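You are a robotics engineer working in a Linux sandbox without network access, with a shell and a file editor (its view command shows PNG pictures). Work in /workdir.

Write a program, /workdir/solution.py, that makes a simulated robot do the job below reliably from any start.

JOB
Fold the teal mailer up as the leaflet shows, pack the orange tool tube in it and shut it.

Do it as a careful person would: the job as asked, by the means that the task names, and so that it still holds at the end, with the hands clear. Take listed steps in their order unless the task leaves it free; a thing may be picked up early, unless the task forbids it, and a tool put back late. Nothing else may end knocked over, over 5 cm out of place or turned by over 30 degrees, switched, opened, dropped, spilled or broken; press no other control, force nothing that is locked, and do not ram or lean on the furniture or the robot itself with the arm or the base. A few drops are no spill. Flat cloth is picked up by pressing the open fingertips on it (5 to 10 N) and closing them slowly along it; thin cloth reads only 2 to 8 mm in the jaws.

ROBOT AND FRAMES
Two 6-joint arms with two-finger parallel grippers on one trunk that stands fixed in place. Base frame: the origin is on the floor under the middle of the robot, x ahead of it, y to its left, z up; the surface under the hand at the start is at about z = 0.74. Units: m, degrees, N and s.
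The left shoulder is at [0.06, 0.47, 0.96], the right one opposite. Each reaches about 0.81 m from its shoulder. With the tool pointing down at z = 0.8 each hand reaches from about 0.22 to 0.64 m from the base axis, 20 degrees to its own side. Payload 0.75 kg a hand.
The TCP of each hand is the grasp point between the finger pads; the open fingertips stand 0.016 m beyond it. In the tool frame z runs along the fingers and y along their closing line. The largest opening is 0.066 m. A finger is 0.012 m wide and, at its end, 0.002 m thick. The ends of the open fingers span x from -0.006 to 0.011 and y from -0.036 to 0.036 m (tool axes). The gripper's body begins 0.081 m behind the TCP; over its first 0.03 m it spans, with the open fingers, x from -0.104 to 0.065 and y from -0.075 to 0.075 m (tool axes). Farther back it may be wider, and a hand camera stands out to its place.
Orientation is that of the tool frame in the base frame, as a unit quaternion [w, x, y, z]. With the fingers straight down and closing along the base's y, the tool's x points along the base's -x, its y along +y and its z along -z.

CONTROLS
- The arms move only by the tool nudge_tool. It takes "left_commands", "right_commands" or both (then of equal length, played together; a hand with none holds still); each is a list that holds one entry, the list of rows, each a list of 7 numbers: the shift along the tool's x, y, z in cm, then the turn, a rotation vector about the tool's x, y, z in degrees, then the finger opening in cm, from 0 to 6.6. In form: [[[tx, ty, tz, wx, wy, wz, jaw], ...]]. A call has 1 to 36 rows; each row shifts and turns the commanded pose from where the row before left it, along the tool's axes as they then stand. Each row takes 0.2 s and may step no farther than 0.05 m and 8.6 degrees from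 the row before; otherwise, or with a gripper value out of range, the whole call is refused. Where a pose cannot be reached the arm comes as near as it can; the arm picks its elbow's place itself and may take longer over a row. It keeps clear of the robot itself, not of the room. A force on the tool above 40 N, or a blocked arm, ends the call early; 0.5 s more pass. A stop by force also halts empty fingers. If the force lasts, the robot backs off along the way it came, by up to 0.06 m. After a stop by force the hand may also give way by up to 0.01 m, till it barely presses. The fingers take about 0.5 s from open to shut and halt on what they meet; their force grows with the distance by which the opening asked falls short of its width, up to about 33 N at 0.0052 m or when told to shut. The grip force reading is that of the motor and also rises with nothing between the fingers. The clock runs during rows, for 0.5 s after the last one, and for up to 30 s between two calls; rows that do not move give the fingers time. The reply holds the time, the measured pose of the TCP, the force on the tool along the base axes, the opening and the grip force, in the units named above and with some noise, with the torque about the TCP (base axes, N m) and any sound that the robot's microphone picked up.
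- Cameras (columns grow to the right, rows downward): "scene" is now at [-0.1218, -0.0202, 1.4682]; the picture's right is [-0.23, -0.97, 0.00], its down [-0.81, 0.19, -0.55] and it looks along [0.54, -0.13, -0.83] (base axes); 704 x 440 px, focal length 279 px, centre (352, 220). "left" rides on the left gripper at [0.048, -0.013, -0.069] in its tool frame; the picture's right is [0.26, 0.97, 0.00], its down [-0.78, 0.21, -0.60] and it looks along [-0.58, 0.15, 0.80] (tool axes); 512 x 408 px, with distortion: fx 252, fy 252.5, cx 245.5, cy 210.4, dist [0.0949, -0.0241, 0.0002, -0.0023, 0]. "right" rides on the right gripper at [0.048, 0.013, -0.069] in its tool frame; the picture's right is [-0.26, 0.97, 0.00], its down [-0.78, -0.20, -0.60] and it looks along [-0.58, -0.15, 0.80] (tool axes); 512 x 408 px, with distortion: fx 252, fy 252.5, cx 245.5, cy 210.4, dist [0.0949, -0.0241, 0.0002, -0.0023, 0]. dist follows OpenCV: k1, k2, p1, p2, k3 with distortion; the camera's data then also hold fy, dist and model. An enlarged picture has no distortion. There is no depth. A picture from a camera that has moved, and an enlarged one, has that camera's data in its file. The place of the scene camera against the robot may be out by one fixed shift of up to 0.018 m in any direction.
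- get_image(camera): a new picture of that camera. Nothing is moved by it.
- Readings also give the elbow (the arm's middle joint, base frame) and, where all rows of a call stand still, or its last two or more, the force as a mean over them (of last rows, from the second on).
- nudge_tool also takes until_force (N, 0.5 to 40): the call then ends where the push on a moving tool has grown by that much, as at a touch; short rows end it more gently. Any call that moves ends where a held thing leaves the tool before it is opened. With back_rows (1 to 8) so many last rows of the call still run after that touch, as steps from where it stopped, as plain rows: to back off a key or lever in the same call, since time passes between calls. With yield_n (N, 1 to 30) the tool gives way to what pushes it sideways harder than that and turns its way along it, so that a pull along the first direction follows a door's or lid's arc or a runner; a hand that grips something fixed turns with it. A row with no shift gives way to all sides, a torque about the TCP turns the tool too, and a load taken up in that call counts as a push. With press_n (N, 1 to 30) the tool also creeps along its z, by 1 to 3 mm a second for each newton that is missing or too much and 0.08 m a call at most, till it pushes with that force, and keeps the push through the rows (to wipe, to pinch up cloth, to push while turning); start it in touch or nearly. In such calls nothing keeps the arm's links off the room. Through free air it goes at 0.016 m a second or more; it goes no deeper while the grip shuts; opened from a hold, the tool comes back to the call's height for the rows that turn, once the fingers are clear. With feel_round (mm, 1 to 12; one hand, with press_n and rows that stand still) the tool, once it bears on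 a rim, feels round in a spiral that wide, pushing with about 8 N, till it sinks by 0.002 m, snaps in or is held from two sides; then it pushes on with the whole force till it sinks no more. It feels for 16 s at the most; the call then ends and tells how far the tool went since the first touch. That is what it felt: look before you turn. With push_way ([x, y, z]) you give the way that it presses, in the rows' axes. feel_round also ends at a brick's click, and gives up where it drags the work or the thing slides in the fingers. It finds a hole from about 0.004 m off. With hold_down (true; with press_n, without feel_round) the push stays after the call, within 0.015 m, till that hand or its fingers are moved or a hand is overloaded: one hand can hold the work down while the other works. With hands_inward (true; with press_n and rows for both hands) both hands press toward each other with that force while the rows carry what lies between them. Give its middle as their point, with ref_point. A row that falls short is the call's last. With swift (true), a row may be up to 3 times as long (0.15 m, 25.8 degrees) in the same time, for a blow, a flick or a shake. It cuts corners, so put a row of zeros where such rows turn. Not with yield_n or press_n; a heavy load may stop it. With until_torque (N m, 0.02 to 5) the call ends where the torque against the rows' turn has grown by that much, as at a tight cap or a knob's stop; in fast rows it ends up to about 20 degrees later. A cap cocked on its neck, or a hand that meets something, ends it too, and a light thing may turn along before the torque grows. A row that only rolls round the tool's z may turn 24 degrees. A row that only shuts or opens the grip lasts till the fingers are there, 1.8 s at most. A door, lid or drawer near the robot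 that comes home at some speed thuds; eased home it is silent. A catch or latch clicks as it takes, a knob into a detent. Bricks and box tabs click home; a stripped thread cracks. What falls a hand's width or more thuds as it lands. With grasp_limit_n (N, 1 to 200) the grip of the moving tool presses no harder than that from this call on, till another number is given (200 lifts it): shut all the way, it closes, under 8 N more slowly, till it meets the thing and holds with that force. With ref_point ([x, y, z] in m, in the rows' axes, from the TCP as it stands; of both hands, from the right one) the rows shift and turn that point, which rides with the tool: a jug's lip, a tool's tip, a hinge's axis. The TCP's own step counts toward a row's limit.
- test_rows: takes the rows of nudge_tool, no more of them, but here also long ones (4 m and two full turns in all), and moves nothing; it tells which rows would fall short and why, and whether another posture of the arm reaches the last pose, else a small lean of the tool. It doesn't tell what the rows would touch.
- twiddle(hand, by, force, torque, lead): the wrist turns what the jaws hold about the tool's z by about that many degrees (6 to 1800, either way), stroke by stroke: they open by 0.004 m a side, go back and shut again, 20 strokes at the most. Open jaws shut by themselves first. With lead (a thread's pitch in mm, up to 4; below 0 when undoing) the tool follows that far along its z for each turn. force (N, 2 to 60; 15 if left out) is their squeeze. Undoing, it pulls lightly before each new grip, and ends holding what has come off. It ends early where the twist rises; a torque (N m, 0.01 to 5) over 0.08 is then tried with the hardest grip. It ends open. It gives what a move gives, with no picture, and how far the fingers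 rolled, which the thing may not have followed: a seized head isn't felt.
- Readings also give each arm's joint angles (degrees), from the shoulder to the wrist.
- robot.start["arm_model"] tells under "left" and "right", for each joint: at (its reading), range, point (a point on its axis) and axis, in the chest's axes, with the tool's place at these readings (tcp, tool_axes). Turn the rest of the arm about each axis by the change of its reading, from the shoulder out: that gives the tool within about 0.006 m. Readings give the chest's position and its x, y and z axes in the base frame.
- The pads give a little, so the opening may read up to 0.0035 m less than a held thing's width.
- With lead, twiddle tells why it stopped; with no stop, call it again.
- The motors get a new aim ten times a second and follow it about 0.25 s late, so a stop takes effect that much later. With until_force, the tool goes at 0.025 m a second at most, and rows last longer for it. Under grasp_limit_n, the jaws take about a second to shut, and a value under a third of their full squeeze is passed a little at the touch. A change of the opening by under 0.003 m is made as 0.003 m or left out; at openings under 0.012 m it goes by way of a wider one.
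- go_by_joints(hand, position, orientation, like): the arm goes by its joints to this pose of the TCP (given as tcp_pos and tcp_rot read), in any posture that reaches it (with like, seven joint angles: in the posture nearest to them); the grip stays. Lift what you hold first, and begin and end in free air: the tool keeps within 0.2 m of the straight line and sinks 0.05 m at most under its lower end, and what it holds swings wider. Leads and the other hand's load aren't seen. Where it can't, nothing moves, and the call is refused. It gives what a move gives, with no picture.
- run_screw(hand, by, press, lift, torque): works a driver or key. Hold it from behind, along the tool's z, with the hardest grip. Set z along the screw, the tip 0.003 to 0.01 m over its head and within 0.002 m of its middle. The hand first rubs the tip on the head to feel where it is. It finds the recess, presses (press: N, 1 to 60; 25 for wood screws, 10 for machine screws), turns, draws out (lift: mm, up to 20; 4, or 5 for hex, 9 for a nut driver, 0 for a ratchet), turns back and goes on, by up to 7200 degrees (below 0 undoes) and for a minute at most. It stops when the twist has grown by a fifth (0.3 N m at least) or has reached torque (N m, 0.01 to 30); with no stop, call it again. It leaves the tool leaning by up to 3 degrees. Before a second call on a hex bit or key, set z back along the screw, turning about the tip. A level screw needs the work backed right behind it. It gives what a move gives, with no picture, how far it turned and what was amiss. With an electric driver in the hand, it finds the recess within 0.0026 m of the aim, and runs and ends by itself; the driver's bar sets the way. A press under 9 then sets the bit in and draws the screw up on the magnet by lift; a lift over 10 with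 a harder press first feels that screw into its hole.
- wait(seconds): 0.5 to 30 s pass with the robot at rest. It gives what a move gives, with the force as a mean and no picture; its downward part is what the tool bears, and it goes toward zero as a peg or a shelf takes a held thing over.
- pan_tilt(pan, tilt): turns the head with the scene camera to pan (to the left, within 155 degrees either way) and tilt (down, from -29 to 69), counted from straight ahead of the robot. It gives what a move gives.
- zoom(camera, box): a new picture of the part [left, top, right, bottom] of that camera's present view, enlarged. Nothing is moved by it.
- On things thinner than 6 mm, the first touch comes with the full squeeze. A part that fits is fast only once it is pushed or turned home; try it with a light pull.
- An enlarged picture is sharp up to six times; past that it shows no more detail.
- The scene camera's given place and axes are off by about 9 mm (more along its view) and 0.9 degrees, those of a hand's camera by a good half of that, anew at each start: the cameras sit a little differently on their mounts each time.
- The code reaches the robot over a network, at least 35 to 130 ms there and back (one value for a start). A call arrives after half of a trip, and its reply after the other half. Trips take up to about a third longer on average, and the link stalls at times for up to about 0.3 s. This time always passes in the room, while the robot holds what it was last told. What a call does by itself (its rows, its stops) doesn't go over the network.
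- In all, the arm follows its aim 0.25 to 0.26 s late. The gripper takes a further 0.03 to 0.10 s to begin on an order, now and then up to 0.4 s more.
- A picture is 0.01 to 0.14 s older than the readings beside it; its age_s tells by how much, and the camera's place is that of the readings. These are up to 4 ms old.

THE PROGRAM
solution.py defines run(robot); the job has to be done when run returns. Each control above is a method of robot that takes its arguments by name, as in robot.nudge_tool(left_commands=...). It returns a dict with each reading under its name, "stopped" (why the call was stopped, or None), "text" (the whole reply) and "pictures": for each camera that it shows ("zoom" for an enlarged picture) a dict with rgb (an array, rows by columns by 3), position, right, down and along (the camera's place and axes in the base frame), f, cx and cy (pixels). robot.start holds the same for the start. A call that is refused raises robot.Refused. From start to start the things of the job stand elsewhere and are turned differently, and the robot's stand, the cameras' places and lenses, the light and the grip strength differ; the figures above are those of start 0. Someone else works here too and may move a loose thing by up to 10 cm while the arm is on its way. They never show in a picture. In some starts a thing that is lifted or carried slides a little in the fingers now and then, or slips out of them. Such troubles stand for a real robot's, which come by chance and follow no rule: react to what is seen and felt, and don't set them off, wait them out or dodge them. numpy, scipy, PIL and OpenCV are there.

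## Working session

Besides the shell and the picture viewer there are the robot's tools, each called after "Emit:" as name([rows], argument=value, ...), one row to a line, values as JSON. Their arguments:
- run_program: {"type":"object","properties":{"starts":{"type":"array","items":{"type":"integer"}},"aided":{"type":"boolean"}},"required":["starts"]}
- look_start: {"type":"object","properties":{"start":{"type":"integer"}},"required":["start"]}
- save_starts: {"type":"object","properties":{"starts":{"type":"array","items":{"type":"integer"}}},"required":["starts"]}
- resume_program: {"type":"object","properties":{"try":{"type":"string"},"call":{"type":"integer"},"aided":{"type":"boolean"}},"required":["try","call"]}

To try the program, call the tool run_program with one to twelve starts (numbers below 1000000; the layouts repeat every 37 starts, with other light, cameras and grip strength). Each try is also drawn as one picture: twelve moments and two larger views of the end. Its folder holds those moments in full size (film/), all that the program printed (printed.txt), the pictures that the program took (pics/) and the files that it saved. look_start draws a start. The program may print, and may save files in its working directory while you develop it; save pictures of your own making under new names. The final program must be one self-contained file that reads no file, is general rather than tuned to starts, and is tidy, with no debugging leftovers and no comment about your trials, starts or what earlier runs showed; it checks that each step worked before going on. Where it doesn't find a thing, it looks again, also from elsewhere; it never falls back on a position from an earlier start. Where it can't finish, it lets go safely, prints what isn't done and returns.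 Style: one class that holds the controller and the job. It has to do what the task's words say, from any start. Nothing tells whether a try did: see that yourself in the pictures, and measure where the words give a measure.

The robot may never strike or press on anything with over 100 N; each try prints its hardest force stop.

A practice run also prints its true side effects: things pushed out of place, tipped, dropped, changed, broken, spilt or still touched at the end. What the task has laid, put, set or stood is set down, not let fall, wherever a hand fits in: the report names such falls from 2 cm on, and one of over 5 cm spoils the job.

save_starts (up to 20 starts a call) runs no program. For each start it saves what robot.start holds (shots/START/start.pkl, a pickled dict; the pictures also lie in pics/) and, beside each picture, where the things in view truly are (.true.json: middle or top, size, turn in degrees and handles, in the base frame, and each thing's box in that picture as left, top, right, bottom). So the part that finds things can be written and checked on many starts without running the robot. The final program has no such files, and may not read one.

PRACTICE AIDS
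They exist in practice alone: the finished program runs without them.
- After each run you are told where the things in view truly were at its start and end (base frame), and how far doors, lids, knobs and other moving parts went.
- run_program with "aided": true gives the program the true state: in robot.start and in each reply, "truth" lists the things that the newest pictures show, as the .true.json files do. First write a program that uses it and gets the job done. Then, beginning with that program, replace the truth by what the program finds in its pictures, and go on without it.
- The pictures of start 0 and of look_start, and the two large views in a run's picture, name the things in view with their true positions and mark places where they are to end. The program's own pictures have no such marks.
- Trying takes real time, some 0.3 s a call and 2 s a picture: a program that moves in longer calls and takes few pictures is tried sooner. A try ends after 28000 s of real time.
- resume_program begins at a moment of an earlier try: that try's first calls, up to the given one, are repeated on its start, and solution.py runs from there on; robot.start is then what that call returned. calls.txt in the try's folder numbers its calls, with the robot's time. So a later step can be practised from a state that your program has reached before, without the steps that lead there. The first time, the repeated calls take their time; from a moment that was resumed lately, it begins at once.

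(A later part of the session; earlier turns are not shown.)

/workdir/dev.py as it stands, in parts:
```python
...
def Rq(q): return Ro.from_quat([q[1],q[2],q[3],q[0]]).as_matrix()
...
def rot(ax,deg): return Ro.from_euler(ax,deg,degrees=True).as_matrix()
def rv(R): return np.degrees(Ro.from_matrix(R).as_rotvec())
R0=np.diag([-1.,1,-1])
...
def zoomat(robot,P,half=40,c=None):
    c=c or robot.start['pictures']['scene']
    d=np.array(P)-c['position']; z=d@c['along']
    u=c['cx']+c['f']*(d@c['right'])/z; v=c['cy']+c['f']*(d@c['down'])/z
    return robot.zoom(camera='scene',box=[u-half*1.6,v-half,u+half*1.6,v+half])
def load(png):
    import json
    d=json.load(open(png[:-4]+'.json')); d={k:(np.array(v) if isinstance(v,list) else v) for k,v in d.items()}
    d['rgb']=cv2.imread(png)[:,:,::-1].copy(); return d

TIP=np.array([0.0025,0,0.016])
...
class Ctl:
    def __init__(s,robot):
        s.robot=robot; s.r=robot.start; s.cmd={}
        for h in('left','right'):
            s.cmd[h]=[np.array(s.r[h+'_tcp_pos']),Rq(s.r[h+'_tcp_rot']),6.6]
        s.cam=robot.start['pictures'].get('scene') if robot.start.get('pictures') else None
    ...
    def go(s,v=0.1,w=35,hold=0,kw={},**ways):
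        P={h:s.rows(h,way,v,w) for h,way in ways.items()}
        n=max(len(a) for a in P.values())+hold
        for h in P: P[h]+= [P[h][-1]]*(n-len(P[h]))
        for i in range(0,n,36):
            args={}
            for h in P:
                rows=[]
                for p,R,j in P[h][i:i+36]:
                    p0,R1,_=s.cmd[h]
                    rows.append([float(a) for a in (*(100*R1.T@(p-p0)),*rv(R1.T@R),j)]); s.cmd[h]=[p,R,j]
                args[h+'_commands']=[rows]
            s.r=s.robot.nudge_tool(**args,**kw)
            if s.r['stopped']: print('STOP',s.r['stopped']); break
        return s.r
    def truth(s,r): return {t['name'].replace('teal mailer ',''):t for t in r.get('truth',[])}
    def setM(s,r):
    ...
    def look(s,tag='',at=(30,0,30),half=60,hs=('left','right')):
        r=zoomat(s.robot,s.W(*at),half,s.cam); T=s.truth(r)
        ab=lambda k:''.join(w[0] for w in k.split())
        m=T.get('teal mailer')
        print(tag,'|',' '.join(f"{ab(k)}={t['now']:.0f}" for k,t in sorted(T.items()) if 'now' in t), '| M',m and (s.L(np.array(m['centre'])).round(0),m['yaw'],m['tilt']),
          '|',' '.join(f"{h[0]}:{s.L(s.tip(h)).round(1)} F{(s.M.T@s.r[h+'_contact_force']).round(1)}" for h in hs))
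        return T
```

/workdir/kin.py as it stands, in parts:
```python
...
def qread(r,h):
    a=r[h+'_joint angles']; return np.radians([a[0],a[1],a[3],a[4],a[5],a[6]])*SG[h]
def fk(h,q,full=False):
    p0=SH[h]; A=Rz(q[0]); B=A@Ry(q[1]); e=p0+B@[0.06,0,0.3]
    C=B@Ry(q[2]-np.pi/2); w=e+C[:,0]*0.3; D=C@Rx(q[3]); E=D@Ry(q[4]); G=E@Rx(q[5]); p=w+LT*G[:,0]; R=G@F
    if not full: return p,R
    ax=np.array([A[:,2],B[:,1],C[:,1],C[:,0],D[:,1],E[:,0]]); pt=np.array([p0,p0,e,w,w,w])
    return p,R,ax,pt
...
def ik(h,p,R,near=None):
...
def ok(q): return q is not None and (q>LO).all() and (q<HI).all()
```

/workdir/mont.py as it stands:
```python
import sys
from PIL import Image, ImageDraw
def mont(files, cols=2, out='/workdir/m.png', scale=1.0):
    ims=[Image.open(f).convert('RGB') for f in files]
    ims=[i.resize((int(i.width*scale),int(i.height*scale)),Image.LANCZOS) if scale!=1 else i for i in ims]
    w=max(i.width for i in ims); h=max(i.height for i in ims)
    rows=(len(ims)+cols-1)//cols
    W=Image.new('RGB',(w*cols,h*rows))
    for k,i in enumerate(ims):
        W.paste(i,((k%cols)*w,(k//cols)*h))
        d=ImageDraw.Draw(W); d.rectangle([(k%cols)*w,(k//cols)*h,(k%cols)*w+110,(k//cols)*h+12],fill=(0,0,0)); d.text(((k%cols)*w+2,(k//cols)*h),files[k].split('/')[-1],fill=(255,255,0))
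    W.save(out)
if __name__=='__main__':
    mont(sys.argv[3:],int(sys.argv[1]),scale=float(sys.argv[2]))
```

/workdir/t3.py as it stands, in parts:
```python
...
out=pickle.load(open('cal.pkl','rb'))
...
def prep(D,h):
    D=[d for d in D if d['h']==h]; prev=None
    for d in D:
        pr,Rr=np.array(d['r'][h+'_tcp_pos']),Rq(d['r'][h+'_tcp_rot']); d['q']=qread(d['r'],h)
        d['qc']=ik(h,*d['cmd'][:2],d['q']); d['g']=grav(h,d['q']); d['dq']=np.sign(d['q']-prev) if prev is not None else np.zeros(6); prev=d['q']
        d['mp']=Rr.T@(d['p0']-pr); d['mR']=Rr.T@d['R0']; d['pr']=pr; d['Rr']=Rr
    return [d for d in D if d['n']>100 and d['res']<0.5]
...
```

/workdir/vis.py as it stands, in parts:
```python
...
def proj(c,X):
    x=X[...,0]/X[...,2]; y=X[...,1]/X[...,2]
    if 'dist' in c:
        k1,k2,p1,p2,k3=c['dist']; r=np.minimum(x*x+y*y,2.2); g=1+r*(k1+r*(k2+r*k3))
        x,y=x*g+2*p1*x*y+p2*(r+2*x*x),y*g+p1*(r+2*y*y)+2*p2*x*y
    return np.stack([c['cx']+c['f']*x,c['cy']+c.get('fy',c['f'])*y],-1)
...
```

View /workdir/m.png

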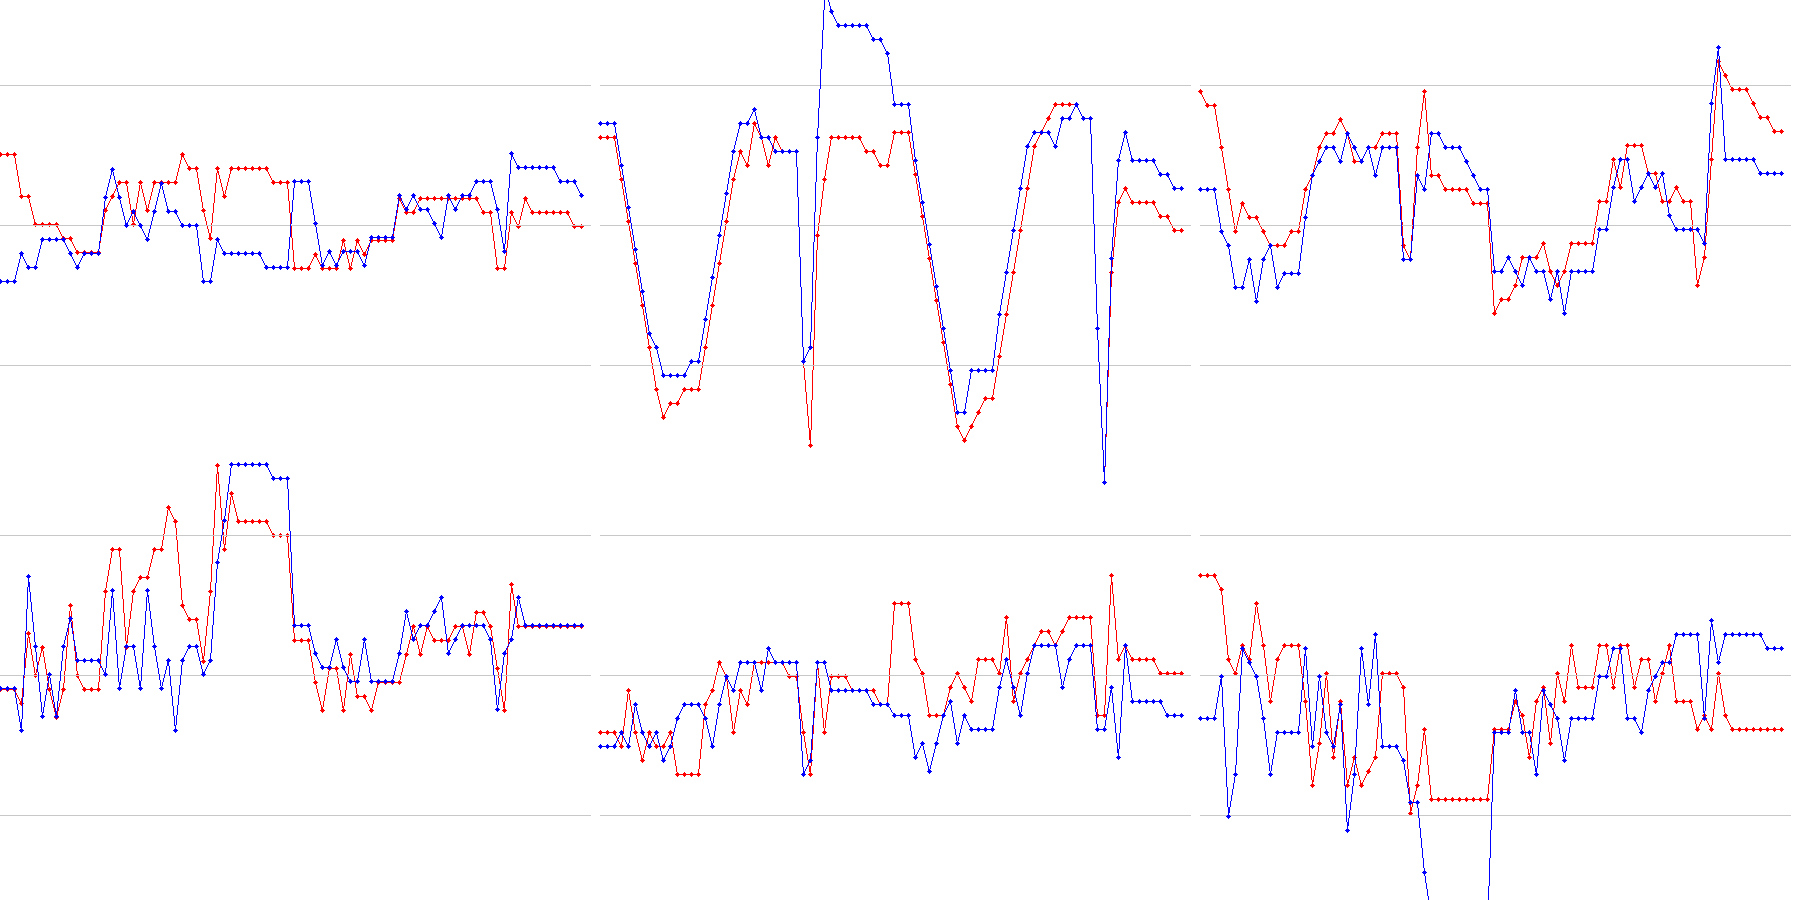

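```bash
cd /workdir
cat > t5.py <<'EOF'
from t3 import *; from vis import *
ims=[]; obs=[]
for s in out:
    log,st=pickle.load(open(f'runs/006_start{s}/log.pkl','rb'))
    for h in('left','right'):
        D=prep(out[s],h); x=least_squares(res,np.zeros(42),args=(D,h,'g'),loss='soft_l1').x
        cs=[e[1]['pictures'][h] for e in log if e[0]==h]
        g=np.percentile([c['rgb'].max(2) for c in cs],70,axis=0)
        mp=D[0]['mp']+x[6:9]; mR=Ro.from_rotvec(x[9:12]).as_matrix()@D[0]['mR']
        obs.append((cs[0],g,mp,mR,D[0]['r'][h+'_grip_width']))
from skimage import measure
EOF
sed -i '/skimage/d' t5.py; cat >> t5.py <<'EOF'
# silhouette lines of a finger: A(+x outer edge), chisel edge, B(-x inner edge)
def lines(m,w,sg):
    xa,xb,z,ya,yb,ax,ay,bx,by=m; d=np.linspace(0.002,0.022,10)[:,None]; t=np.linspace(0.15,0.85,6)[:,None]
    A=np.array([xa,w/2+ya,z])+d*[ax,ay,-1]; B=np.array([xb,w/2+yb,z])+d*[bx,by,-1]
    C=np.array([xa,w/2+yb,z])*t+(1-t)*np.array([xb,w/2+yb,z])
    return np.vstack([A,C,B])*[1,sg,1]
from scipy.ndimage import distance_transform_edt as edt
SD=[]
for c,g,mp,mR,w in obs:
    G=cv2.resize(g.astype('f4'),None,fx=4,fy=4,interpolation=cv2.INTER_CUBIC); k=G<105
    SD.append(gaussian_filter(edt(~k)-edt(k),1.5)/4)
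def pix(x,i):
    c,g,mp,mR,w=obs[i]; Z=Rz(x[9+i]); dp=x[13+3*i:16+3*i]
    P=np.vstack([lines(x[:9],w,s) for s in(1,-1)])
    return proj(c,(P-Z@mp-dp)@(Z@mR))
def r2(x):
    r=[]
    for i in range(4):
        u=pix(x,i)*4-0.5; r.append(map_coordinates(SD[i],[u[:,1],u[:,0]],order=1))
    return np.r_[np.concatenate(r),x[13:]*1500,(x[:9]-m0)*[100,100,1500,300,300,2,2,2,2]]
m0=np.array([0.0085,-0.0015,0.016,0.0015,0,0.23,0.43,-0.38,0.08])
f=least_squares(r2,np.r_[m0,0,-0.05,0,0,np.zeros(12)],loss='soft_l1',x_scale=np.r_[[1e-3]*5,[0.05]*4,[0.02]*4,[1e-3]*12],diff_step=None)
print(f.x[:5]*1000,f.x[5:9],np.degrees(f.x[9:13]),f.x[13:]*1000,f.fun[:208].std(),[o[4] for o in obs])
for i in range(4):
    im=cv2.cvtColor(cv2.resize(obs[i][1].astype('u1'),None,fx=3,fy=3),cv2.COLOR_GRAY2BGR)
    for u in pix(f.x,i)*3: cv2.circle(im,(int(u[0]),int(u[1])),2,(0,0,255),-1)
    ims.append(im[300:800,250:1250])
cv2.imwrite('m.png',np.vstack([np.hstack(ims[:2]),np.hstack(ims[2:])]))
EOF
python3 t5.py
```

```text
[ 9.9997 -0.658  16.027   1.8147  1.3724] [ 0.2117  0.4124 -0.3218  0.0809] [-0.967  -3.67    0.0176 -0.2102] [ 0.8278 -0.3912 -1.6668  0.0365  0.0511 -0.3618 -0.2172  0.7077  1.5003 -0.4268  0.4216  0.337 ] 0.14317756358189898 [0.0659, 0.0659, 0.0659, 0.0659]
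```

View /workdir/m.png

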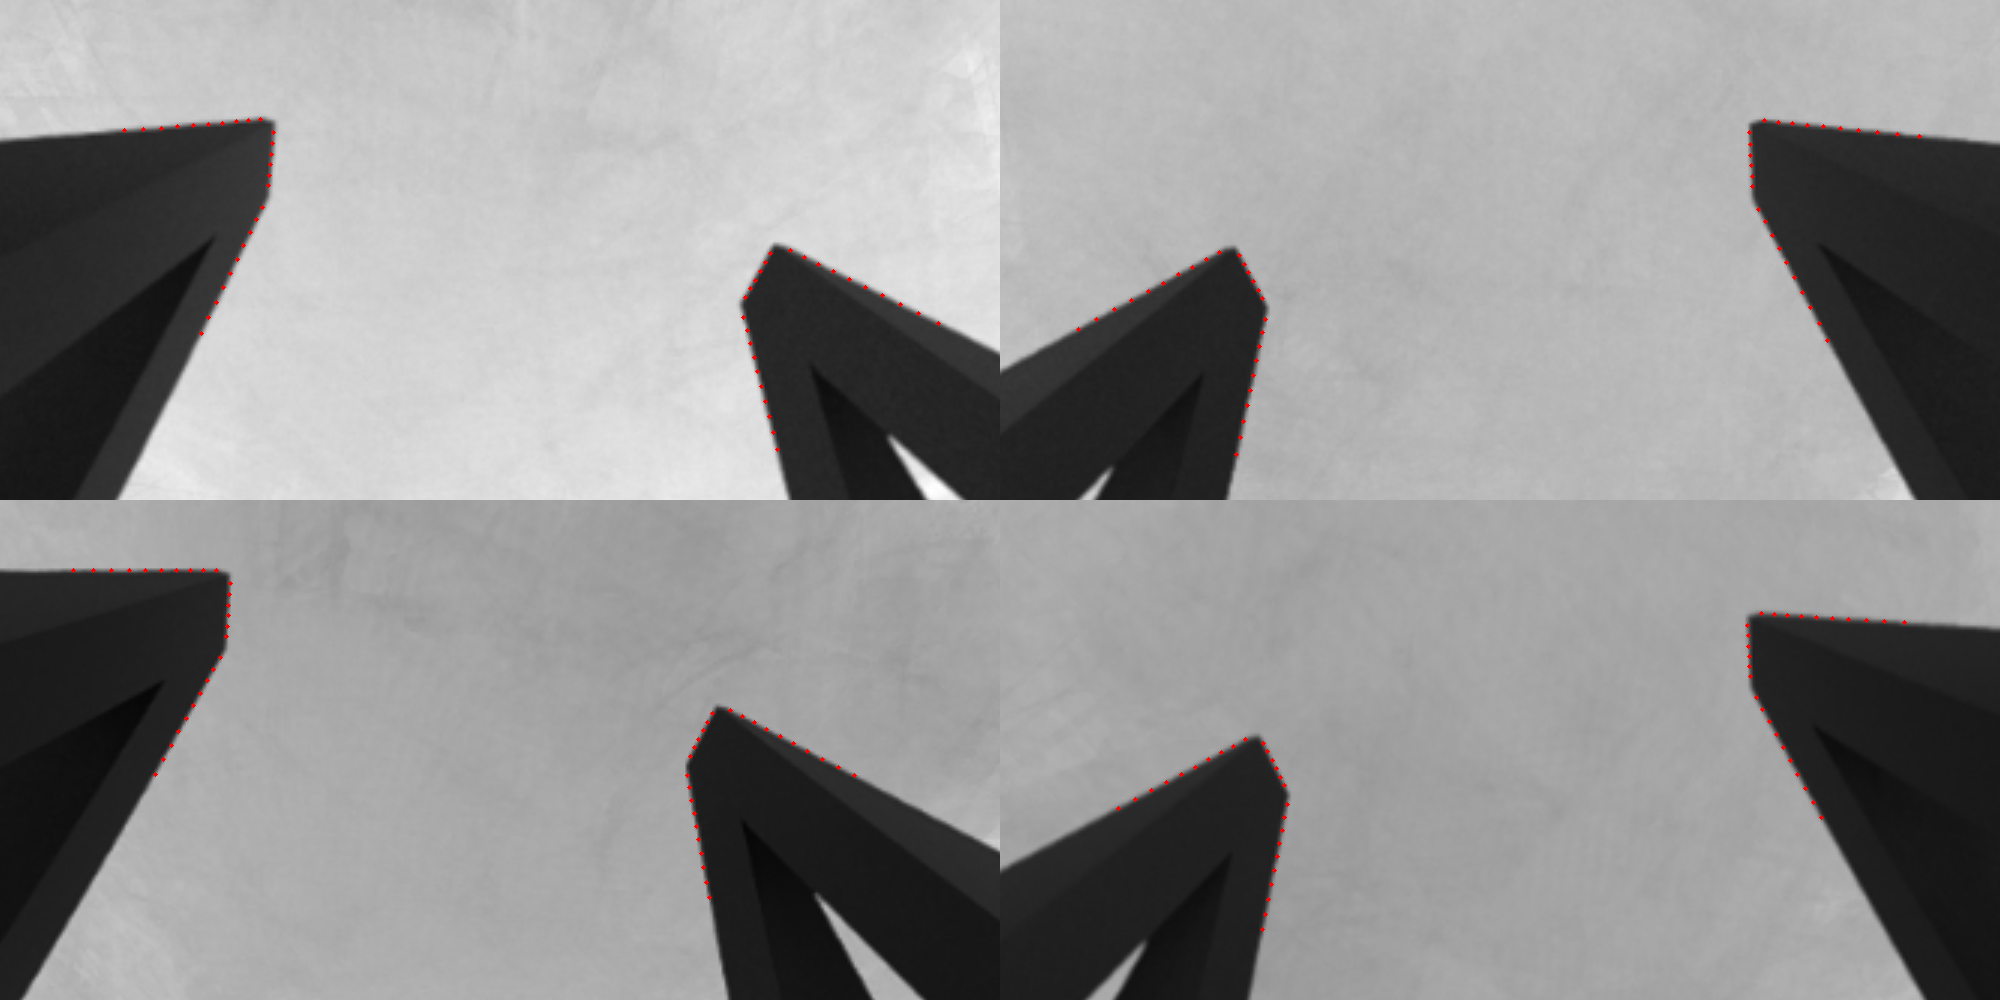

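```bash
cd /workdir
cat > core.py <<'EOF'
from dev import *
from kin import *
import glob
TIPX=0.0047; TIP=np.array([TIPX,0,0.016])
FRIC=np.radians([0.18,0.85,0.38,0.1,0.12,0.15]); BIAS=np.radians([0,-0.3,0.12,0,0,0])
SIDE={'left':1,'right':-1}
def sag(h,q):
    p,R,ax,pt=fk(h,q,True); return np.radians([0,0,0,0,0,-5.5*ax[5]@np.cross(-0.034*R[:,0],[0,0,-4.12])])
class C:
    def __init__(s,robot):
        s.robot=robot; s.r=robot.start; s.off={h:np.zeros(6) for h in SIDE}; s.shift={h:np.zeros(3) for h in SIDE}
        s.cmd={}; s.goal={}; s.dirn={}; s.bias={}; s.jaw={h:6.6 for h in SIDE}
        s.cam=robot.start['pictures']['scene']
        s.sync()
    def save(s,name):
        d=dict(s.__dict__); d.pop('robot'); pickle.dump(d,open(name+'.pkl','wb')); print('SAVE',name,s.r['t'])
    @classmethod
    def load(k,robot,path):
        s=k.__new__(k); s.__dict__.update(pickle.load(open(path,'rb'))); s.robot=robot; return s
    def read(s,h): return np.array(s.r[h+'_tcp_pos']),Rq(s.r[h+'_tcp_rot'])
    def q(s,h):
        q=qread(s.r,h); k=ik(h,*s.read(h),q)
        return q if k is None or abs(k-q).max()>0.02 else k
    def true(s,h,q=None):
        q=s.q(h) if q is None else q; p,R=fk(h,q+s.off[h]+sag(h,q)); return p+s.shift[h]+R@TIP,R
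    def solve(s,h,tip,R,near):
        q=ik(h,tip-R@TIP-s.shift[h],R,near)
        if not ok(q): raise RuntimeError(f'{h} out of reach {tip} {q}')
        return q-s.off[h]-sag(h,q)
    def sync(s):
        for h in SIDE:
            s.cmd[h]=s.read(h); s.goal[h]=(*s.true(h),s.q(h)); s.dirn[h]=np.zeros(6); s.bias[h]=BIAS.copy()
    def plan(s,h,way,v,w):
        t,R,q=s.goal[h]; j=s.jaw[h]; out=[]; segs=[]
        for e in way:
            t2,R2,j2=(*e,None,None)[:3]
            t2=t if t2 is None else np.array(t2,float); R2=R if R2 is None else R2; j2=j if j2 is None else j2
            d=Ro.from_matrix(R.T@R2).as_rotvec()
            n=max(1,int(np.ceil(max(np.linalg.norm(t2-t)/(v*0.2),np.degrees(np.linalg.norm(d))/(w*0.2))-1e-6)))
            segs.append((t,R,t2,d,j2,n)); t,R,j=t2,R2,j2
        return segs
    def go(s,v=0.1,w=25,hold=0,kw={},**ways):
        S={h:s.plan(h,way,v,w) for h,way in ways.items()}
        if len({len(a) for a in S.values()})==1:
            ns=[max(a[i][5] for a in S.values()) for i in range(len(next(iter(S.values()))))]
            S={h:[(*g[:5],n) for g,n in zip(a,ns)] for h,a in S.items()}
        P={h:[(t+(t2-t)*k/n,R@Ro.from_rotvec(d*k/n).as_matrix(),j) for t,R,t2,d,j,n in a for k in range(1,n+1)] for h,a in S.items()}
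        n=max(len(a) for a in P.values())+hold
        for h in P: P[h]+=[P[h][-1]]*(n-len(P[h]))
        for i in range(0,n,36):
            args={}
            for h in P:
                rows=[]
                for t,R,j in P[h][i:i+36]:
                    q=s.solve(h,t,R,s.goal[h][2]); s.dirn[h]=np.clip(s.dirn[h]+(q-s.goal[h][2])/0.002,-1,1); s.goal[h]=(t,R,q); s.jaw[h]=j
                    rows.append(s.row(h))
                args[h+'_commands']=[rows]
            s.r=s.robot.nudge_tool(**args,**kw)
            if s.r['stopped']:
                print('STOP',s.r['stopped'])
                if 'measured' in s.r['stopped']: s.sync()
                break
        return s.r
    def row(s,h):
        p,R=fk(h,s.goal[h][2]+s.bias[h]+FRIC*s.dirn[h]); p0,R1=s.cmd[h]; s.cmd[h]=(p,R)
        return [float(a) for a in (*(100*R1.T@(p-p0)),*rv(R1.T@R),s.jaw[h])]
    def err(s,h): return s.goal[h][0]-s.true(h)[0]
    def settle(s,*hs,tol=0.001,n=5):
        for k in range(n):
            bad=[h for h in hs if np.linalg.norm(s.err(h))>tol]
            if not bad: break
            args={}
            for h in bad:
                e=s.goal[h][2]-s.q(h); e=np.clip(e,-0.03,0.03)
                d0=s.dirn[h].copy(); s.dirn[h]=np.clip(d0+e/0.003,-1,1); s.bias[h]+=0.7*e
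                args[h+'_commands']=[[s.row(h),s.row(h)]]
            s.r=s.robot.nudge_tool(**args)
        return k
    # ---- dev helpers
    def truth(s,r): return {t['name'].replace('teal mailer ',''):t for t in r.get('truth',[])}
    def W(s,u,v,z): return s.c+s.M@np.array([u,v,z])/1000
    def L(s,p): return 1000*s.M.T@(p-s.c)
    def setM(s,T):
        t=T['teal mailer']; s.c=np.array([*t['centre'][:2],0.74]); s.M=rot('z',t['yaw']+90)
    def st(s,h): return f"{h[0]}:{s.L(s.true(h)[0]).round(1)} F{(s.M.T@s.r.get(h+'_mean force',s.r[h+'_contact_force'])).round(1)}"
    def look(s,tag='',at=(30,0,30),half=60,hs=('left','right')):
        r=zoomat(s.robot,s.W(*at),half,s.cam); T=s.truth(r)
        ab=lambda k:''.join(w[0] for w in k.split())
        m=T.get('teal mailer')
        print(tag,'|',' '.join(f"{ab(k)}={t['now']:.0f}" for k,t in sorted(T.items()) if abs(t.get('now',0))>0.5), '| M',*(() if not m else (s.L(np.array(m['centre'])).round(0),m['yaw'],m['tilt'])),'|',*[s.st(h) for h in hs])
        return T
EOF
cat > solution.py <<'EOF'
import sys; sys.path.insert(0,'/workdir')
from core import *
def run(robot):
    c=C(robot); c.setM(c.truth(robot.start)); W=c.W; M=c.M
    c.off['left']=np.radians([-0.1,0,-0.1,1.1,0,0.77]); c.off['right']=np.radians([0,-0.8,1.7,1.5,-3,5.67]); c.sync()
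    RL=M@rot('x',-20)@R0
    th=45; RR=M@rot('x',th)@R0
    o=M.T@RR@[0,-0.0345,0]*1000
    F=lambda v,z: W(*(np.array([0,v,z])-o))
    c.go(left=[(W(0,60,150),RL,0)],right=[(F(-230,100),RR,6.6)])
    c.go(left=[(W(0,60,12),RL,0)],right=[(F(-214,12),RR,6.6)],hold=1)
    print(c.err('left'),c.err('right')); print(c.settle('left','right'),c.err('left'),c.err('right'))
    c.look('above',at=(0,-80,30))
    for z in (9,6,3,0,-3,-6,-9):
        c.go(v=0.03,hold=2,left=[(W(0,60,z),)])
        print(z,c.st('left'),c.err('left')*1000)
    for z in (9,6,4,2,0,-2):
        c.go(v=0.03,hold=2,right=[(F(-214,z),)])
        print(z,c.st('right'),c.err('right')*1000)
    c.setM(c.look('down',at=(0,-200,10),half=25)); c.save('a')
    for v in (-211,-208,-205,-202,-199):
        c.go(v=0.02,hold=2,right=[(F(v,-1),)]); c.look(f'v{v} {(c.err("right")*1000).round(1)}',at=(0,-200,10),half=25)
    for v,z in ((-198,3),(-197,8),(-195,15),(-190,30),(-170,50),(-140,60)):
        c.go(v=0.03,hold=2,right=[(F(v,z),)]); c.look(f'v{v} z{z} {(c.err("right")*1000).round(1)}',at=(0,-170,30),half=35)
EOF
cat > last.sh <<'EOF'
d=$(ls -d /workdir/runs/* | tail -1); echo $d
EOF
```

```text
(no output)
```

Emit:
run_program(starts=[18], aided=true)

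```text
start 18: the program ran to its end; ended at 42 s after 44 calls; force stops 0; side effects: mailer is still touched; picture: runs/008_start18/film.png
truly, at the start (base frame, m): teal mailer middle [0.322, -0.048, 0.741], turned -89.0 degrees; orange tool tube middle [0.538, 0.152, 0.753], turned -7.0 degrees; teal mailer inside top [0.326, -0.048, 0.743], turned -89.0 degrees; teal mailer right back ear middle [0.406, -0.161, 0.741], turned to 0.0 degrees (shut 90.0, open 0.0); teal mailer right wall top middle [0.325, -0.198, 0.741], turned to 0.0 degrees (shut 90.0, open 0.0); teal mailer right outer wall middle [0.325, -0.168, 0.741], turned to -0.0 degrees (shut 90.0, open 0.0); teal mailer right inner wall middle [0.326, -0.228, 0.741], turned to 0.0 degrees (shut 90.0, open 0.0); teal mailer left wall top middle [0.319, 0.101, 0.741], turned to 0.0 degrees (shut 90.0, open 0.0); teal mailer left inner wall middle [0.319, 0.131, 0.741], turned to 0.0 degrees (shut 90.0, open 0.0); teal mailer left outer wall middle [0.32, 0.072, 0.741], turned to -0.0 degrees (shut 90.0, open 0.0); teal mailer right lid wing middle [0.49, -0.146, 0.741], turned to 0.0 degrees (shut 90.0, open 0.0); teal mailer right front ear middle [0.243, -0.165, 0.741], turned to -0.0 degrees (shut 90.0, open 0.0); teal mailer left back ear middle [0.402, 0.068, 0.741], turned to 0.0 degrees (shut 90.0, open 0.0); teal mailer back wall middle [0.406, -0.047, 0.741], turned to -0.0 degrees (shut 90.0, open 0.0); teal mailer left front ear middle [0.238, 0.065, 0.741], turned to -0.0 degrees (shut 90.0, open 0.0); teal mailer lid middle [0.487, -0.045, 0.741], turned to -0.0 degrees (shut 90.0, open 0.0)
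truly, at the end (base frame, m): teal mailer middle [0.327, -0.054, 0.741], turned -88.0 degrees; orange tool tube middle [0.538, 0.152, 0.753], turned -7.0 degrees; teal mailer inside top [0.331, -0.054, 0.743], turned -88.0 degrees; teal mailer left outer wall middle [0.324, 0.065, 0.741], turned to 0.0 degrees (shut 90.0, open 0.0); teal mailer left wall top middle [0.323, 0.095, 0.742], turned to -0.0 degrees (shut 90.0, open 0.0); teal mailer left back ear middle [0.406, 0.062, 0.742], turned to 0.0 degrees (shut 90.0, open 0.0); teal mailer right outer wall middle [0.33, -0.174, 0.742], turned to 0.2 degrees (shut 90.0, open 0.0); teal mailer left front ear middle [0.242, 0.058, 0.742], turned to 0.0 degrees (shut 90.0, open 0.0); teal mailer right wall top middle [0.331, -0.204, 0.742], turned to -1.2 degrees (shut 90.0, open 0.0); teal mailer back wall middle [0.41, -0.052, 0.741], turned to 0.0 degrees (shut 90.0, open 0.0); teal mailer right inner wall middle [0.332, -0.232, 0.75], turned to 21.0 degrees (shut 90.0, open 0.0); teal mailer front wall middle [0.244, -0.057, 0.742], turned to 0.0 degrees (shut 90.0, open 0.0); teal mailer left inner wall middle [0.322, 0.125, 0.742], turned to -0.0 degrees (shut 90.0, open 0.0); teal mailer right back ear middle [0.412, -0.167, 0.742], turned to 0.0 degrees (shut 90.0, open 0.0); teal mailer right front ear middle [0.248, -0.171, 0.742], turned to 0.0 degrees (shut 90.0, open 0.0); teal mailer left lid wing middle [0.49, 0.051, 0.742], turned to 0.0 degrees (shut 90.0, open 0.0)
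truly, parts that move: teal mailer right back ear turns from 90 (shut) to 0 (open) degrees: 0 at the start, 0 to 0 on the way, 0 at the end; teal mailer right wall top turns from 90 (shut) to 0 (open) degrees: 0 at the start, -1.2 to 14.7 on the way, -1.2 at the end; teal mailer right outer wall turns from 90 (shut) to 0 (open) degrees: -0 at the start, -0 to 1.1 on the way, 0.2 at the end; teal mailer right inner wall turns from 90 (shut) to 0 (open) degrees: 0 at the start, 0 to 21 on the way, 21 at the end; teal mailer left wall top turns from 90 (shut) to 0 (open) degrees: 0 at the start, 0 to 0 on the way, -0 at the end; teal mailer left inner wall turns from 90 (shut) to 0 (open) degrees: 0 at the start, 0 to 0 on the way, -0 at the end; teal mailer left outer wall turns from 90 (shut) to 0 (open) degrees: -0 at the start, -0 to -0 on the way, 0 at the end; teal mailer right lid wing turns from 90 (shut) to 0 (open) degrees: 0 at the start, 0 to 0 on the way, 0 at the end
 1.1 59.9  5.8] F[-2.   3.2  1.6] [-1.0528  0.12    0.2129]
3 l:[ 1.6 58.6  3.7] F[-2.7  4.4  2.1] [-1.6438  1.4129 -0.685 ]
0 l:[ 2.3 57.4  3.6] F[-2.7  5.6  5.6] [-2.3685  2.5907 -3.6004]
-3 l:[ 2.5 56.1  3.5] F[-3.4  6.3  8. ] [-2.585   3.8667 -6.516 ]
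-6 l:[ 3.5 55.2  3.3] F[-3.4  6.9 11.1] [-3.5964  4.7221 -9.3258]
-9 l:[ 4.2 53.5  3.4] F[-4.4  7.7 13.3] [ -4.3342   6.418  -12.4425]
9 r:[   2.4 -188.4   35.6] F[-0.4 -0.4  1.8] [-2.3357 -1.2893 -2.1718]
6 r:[   1.6 -188.3   32. ] F[-0.9 -0.6  1.6] [-1.6045 -1.2966 -1.5759]
4 r:[   0.9 -187.6   29.6] F[-1.  -0.8  1.6] [-0.8212 -1.9929 -1.1599]
2 r:[   0.4 -187.8   27.1] F[-1.3 -0.8  2.1] [-0.3281 -1.8444 -0.6721]
0 r:[   0.7 -187.7   26.2] F[-3.  -3.   6.1] [-0.7156 -1.9174 -1.7737]
-2 r:[   0.9 -187.7   25.8] F[-6.1 -7.  13.5] [-0.9097 -1.9135 -3.3768]
down |  | M [ 3. -7.  1.] -89.0 0 | l:[ 5.  52.7  3.2] F[-3.6  7.7 13.2] r:[   0.9 -187.7   25.8] F[-6.1 -7.  13.5]
SAVE a 25.2
v-211 [-1.4 -1.2 -2.4] |  | M [ 1. -0.  1.] -89.0 0 | l:[ 2.1 59.5  3.3] F[-3.4  6.5 13.9] r:[   1.4 -185.4   25.8] F[-2.6 -0.2  1.4]
v-208 [-1.1 -1.  -1.3] |  | M [ 1. -0.  1.] -89.0 0 | l:[ 2.1 59.1  3.3] F[-3.3  5.8 12.9] r:[   1.2 -182.6   24.7] F[-0.8 -1.1  1.7]
v-205 [-2.6  1.7 -0.5] |  | M [ 1. -0.  1.] -89.0 0 | l:[ 2.2 59.1  3.2] F[-3.9  7.3 13.7] r:[   2.6 -182.4   23.9] F[-2.1 -7.4  6.6]
v-202 [-3.5  4.2 -0.6] |  | M [ 1. -0.  1.] -89.0 0 | l:[ 2.4 59.3  3.2] F[-4.2  9.1 15.7] r:[   3.5 -181.8   24. ] F[ -5.4 -13.9  12.6]
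v-199 [-5.4  6.7 -0.3] |  | M [2. 1. 1.] -89.0 0 | l:[ 2.8 59.8  3.2] F[-4.6 11.1 18. ] r:[   5.3 -181.4   23.7] F[ -5.  -18.1  14. ]
v-198 z3 [-5.2  7.3  3.4] |  | M [2. 1. 1.] -89.0 0 | l:[ 2.7 59.8  3.3] F[-5.3 10.9 18.9] r:[   5. -181.   24.] F[  1.7 -13.   -2.6]
v-197 z8 [-5.3  8.3  4.7] | riw=1 row=1 rwt=1 | M [2. 1. 1.] -88.0 0 | l:[ 2.8 59.9  3.3] F[-4.6 10.4 17.8] r:[   5.2 -181.    27.7] F[  2.  -15.1  -3.1]
v-195 z15 [-5.3  8.9  4.1] | riw=7 rwt=6 | M [2. 1. 1.] -88.0 0 | l:[ 2.8 60.   3.3] F[-4.4  9.6 16.7] r:[   5.1 -179.6   35.3] F[  2.1 -14.8  -1.5]
v-190 z30 [-5.6  6.   0.4] | riw=21 rwt=15 | M [2. 1. 1.] -88.0 0 | l:[ 2.9 59.9  3.3] F[-4.1  8.2 15.8] r:[   5.5 -171.7   54. ] F[ 0.3 -9.9  1.2]
v-170 z50 [ 0.2 -0.9 -0.7] | riw=21 rwt=-1 | M [2. 1. 1.] -88.0 0 | l:[ 2.9 59.7  3.4] F[-2.8  5.8 13.6] r:[  -0.2 -144.7   75.1] F[-0.2 -0.3 -2.3]
v-140 z60 [ 1.  -0.8 -1.4] | riw=21 rwt=-1 | M [2. 1. 1.] -88.0 0 | l:[ 3.1 59.6  3.4] F[-2.5  5.6 13.5] r:[  -1.  -114.8   85.8] F[-0.  -0.8 -2.3]
```

```bash
cd /workdir; d=$(sh last.sh); head -22 $d/printed.txt; python3 mont.py 4 0.7 $(ls $d/pics/*zoom.png | tail -12)
```

```text
[-0.0005 -0.0009 -0.0013] [-0.0001 -0.002  -0.0033]
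4 [-0.0007 -0.0002  0.0001] [-0.0003 -0.0005  0.0002]
above |  | M [0. 0. 1.] -89.0 0 | l:[ 0.7 60.2 11.9] F[-1.7  2.   1.2] r:[   0.3 -189.1   36.2] F[ 0.5 -0.7 -2.7]
9 l:[ 1.1 59.3  9.8] F[-1.9  3.   1.5] [-1.086   0.6664 -0.7963]
6 l:[ 1.1 59.9  5.8] F[-2.   3.2  1.6] [-1.0528  0.12    0.2129]
3 l:[ 1.6 58.6  3.7] F[-2.7  4.4  2.1] [-1.6438  1.4129 -0.685 ]
0 l:[ 2.3 57.4  3.6] F[-2.7  5.6  5.6] [-2.3685  2.5907 -3.6004]
-3 l:[ 2.5 56.1  3.5] F[-3.4  6.3  8. ] [-2.585   3.8667 -6.516 ]
-6 l:[ 3.5 55.2  3.3] F[-3.4  6.9 11.1] [-3.5964  4.7221 -9.3258]
-9 l:[ 4.2 53.5  3.4] F[-4.4  7.7 13.3] [ -4.3342   6.418  -12.4425]
9 r:[   2.4 -188.4   35.6] F[-0.4 -0.4  1.8] [-2.3357 -1.2893 -2.1718]
6 r:[   1.6 -188.3   32. ] F[-0.9 -0.6  1.6] [-1.6045 -1.2966 -1.5759]
4 r:[   0.9 -187.6   29.6] F[-1.  -0.8  1.6] [-0.8212 -1.9929 -1.1599]
2 r:[   0.4 -187.8   27.1] F[-1.3 -0.8  2.1] [-0.3281 -1.8444 -0.6721]
0 r:[   0.7 -187.7   26.2] F[-3.  -3.   6.1] [-0.7156 -1.9174 -1.7737]
-2 r:[   0.9 -187.7   25.8] F[-6.1 -7.  13.5] [-0.9097 -1.9135 -3.3768]
down |  | M [ 3. -7.  1.] -89.0 0 | l:[ 5.  52.7  3.2] F[-3.6  7.7 13.2] r:[   0.9 -187.7   25.8] F[-6.1 -7.  13.5]
SAVE a 25.2
v-211 [-1.4 -1.2 -2.4] |  | M [ 1. -0.  1.] -89.0 0 | l:[ 2.1 59.5  3.3] F[-3.4  6.5 13.9] r:[   1.4 -185.4   25.8] F[-2.6 -0.2  1.4]
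v-208 [-1.1 -1.  -1.3] |  | M [ 1. -0.  1.] -89.0 0 | l:[ 2.1 59.1  3.3] F[-3.3  5.8 12.9] r:[   1.2 -182.6   24.7] F[-0.8 -1.1  1.7]
v-205 [-2.6  1.7 -0.5] |  | M [ 1. -0.  1.] -89.0 0 | l:[ 2.2 59.1  3.2] F[-3.9  7.3 13.7] r:[   2.6 -182.4   23.9] F[-2.1 -7.4  6.6]
v-202 [-3.5  4.2 -0.6] |  | M [ 1. -0.  1.] -89.0 0 | l:[ 2.4 59.3  3.2] F[-4.2  9.1 15.7] r:[   3.5 -181.8   24. ] F[ -5.4 -13.9  12.6]
```

View /workdir/m.png

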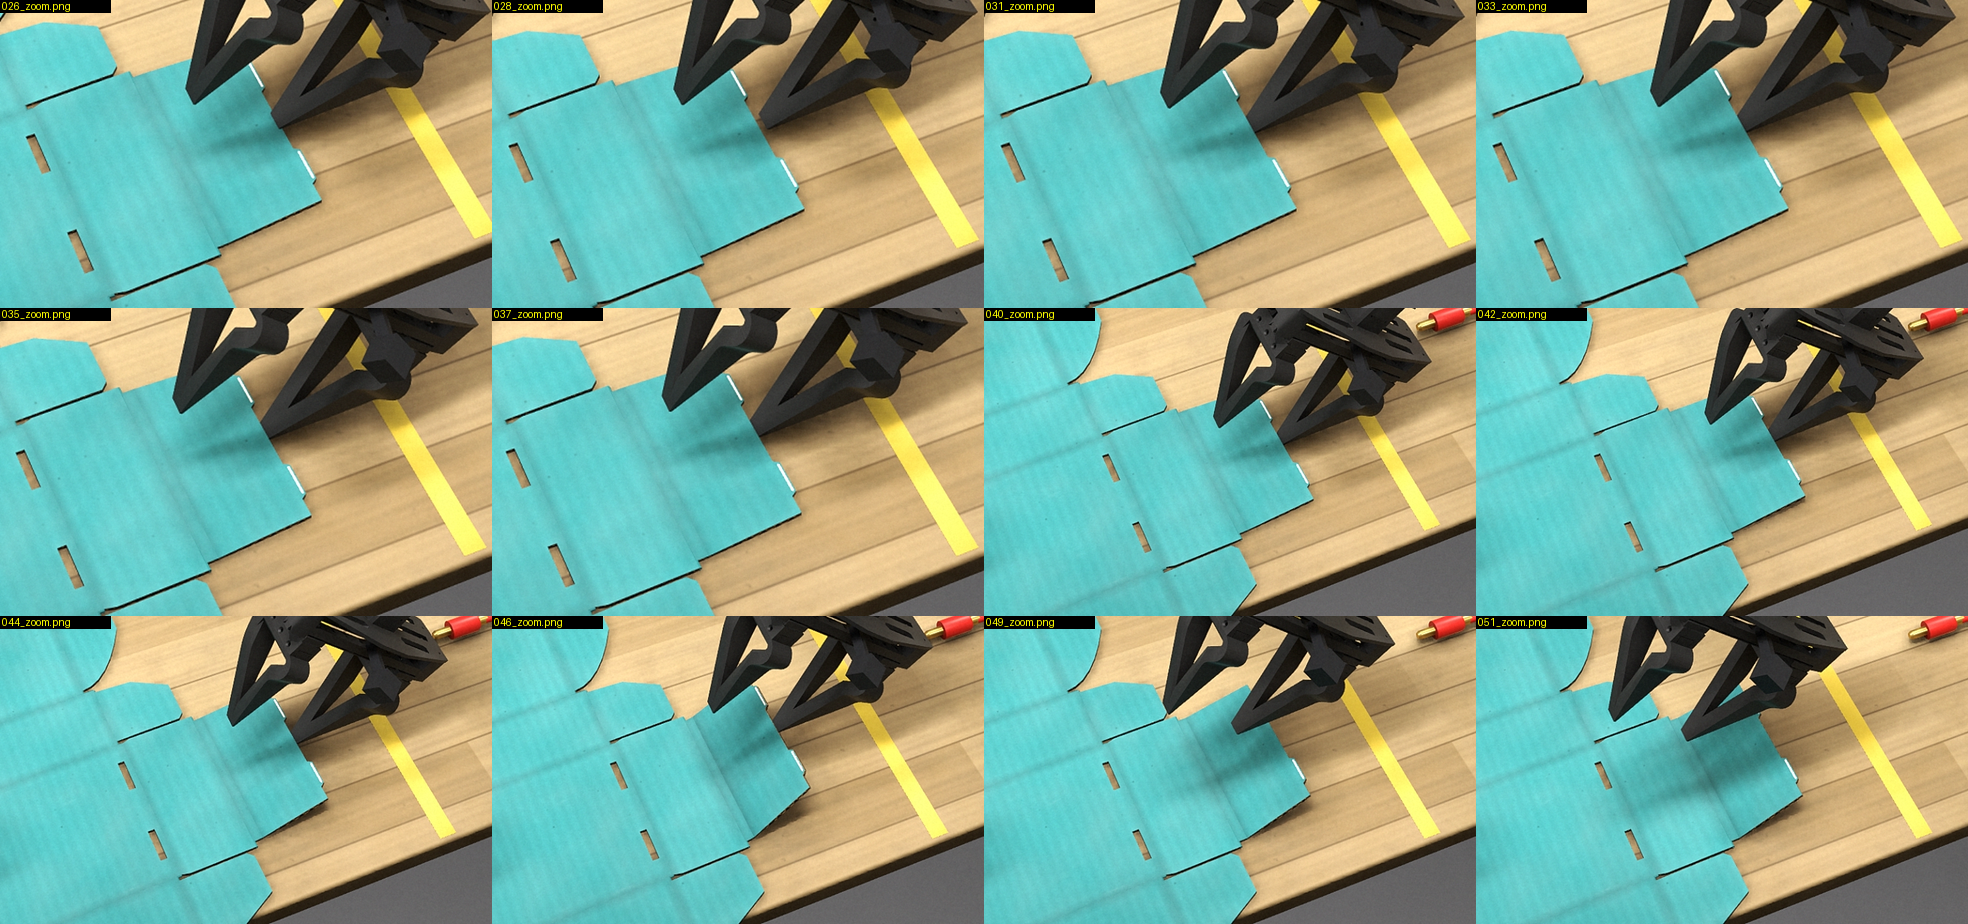

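```bash
cd /workdir
cat > solution.py <<'EOF'
import sys; sys.path.insert(0,'/workdir')
from core import *
def run(robot):
    c=C(robot); c.setM(c.truth(robot.start)); W=c.W; M=c.M
    c.off['left']=np.radians([-0.1,0,-0.1,1.1,0,0.77]); c.off['right']=np.radians([0,-0.8,1.7,1.5,-3,5.67]); c.sync()
    RL=M@rot('x',-20)@R0
    th=45; RR=M@rot('x',th)@R0
    o=M.T@RR@[0,-0.0345,0]*1000
    F=lambda v,z: W(*(np.array([0,v,z])-o))
    c.go(left=[(W(0,60,150),RL,0)],right=[(F(-230,100),RR,6.6)])
    c.go(left=[(W(0,60,12),RL,0)],right=[(F(-214,12),RR,6.6)],hold=1)
    c.go(v=0.03,hold=2,left=[(W(0,60,3),),(W(-4,66,-9),)])
    c.setM(c.look('down',at=(0,-100,10)))
    c.go(v=0.02,hold=1,right=[(F(-212,0),),(F(-208,-0.5),),(F(-203,-1),),(F(-202,6),),(F(-199,18),)]); c.look('lift',at=(0,-170,30),half=35)
    c.go(v=0.03,hold=1,right=[(F(-215,18),)]); c.look('rel',at=(0,-170,30),half=35)
    c.go(v=0.02,hold=1,right=[(F(-212,0),),(F(-208,-0.5),),(F(-203,-1),),(F(-202,6),),(F(-199,18),),(F(-193,30),)]); c.look('lift',at=(0,-170,30),half=35)
    c.go(v=0.03,hold=1,right=[(F(-215,30),)]); c.look('rel',at=(0,-170,30),half=35)
    A=lambda a,r: F(-93.5-r*np.cos(np.radians(a))-2*np.sin(np.radians(a)),1+r*np.sin(np.radians(a))-2*np.cos(np.radians(a)))
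    c.go(v=0.04,hold=1,right=[(F(-215,3),),(F(-190,3),),(A(15,95),),(A(30,90),)]); c.look('30',at=(0,-130,30),half=45)
    c.go(v=0.04,hold=1,right=[(A(15,90),),(A(3,90),)]); c.look('rel',at=(0,-130,30),half=45)
    c.go(v=0.04,hold=1,right=[(A(15,90),),(A(30,85),),(A(45,80),)]); c.look('45',at=(0,-130,30),half=45)
    c.save('a')
EOF
```

```text
(no output)
```

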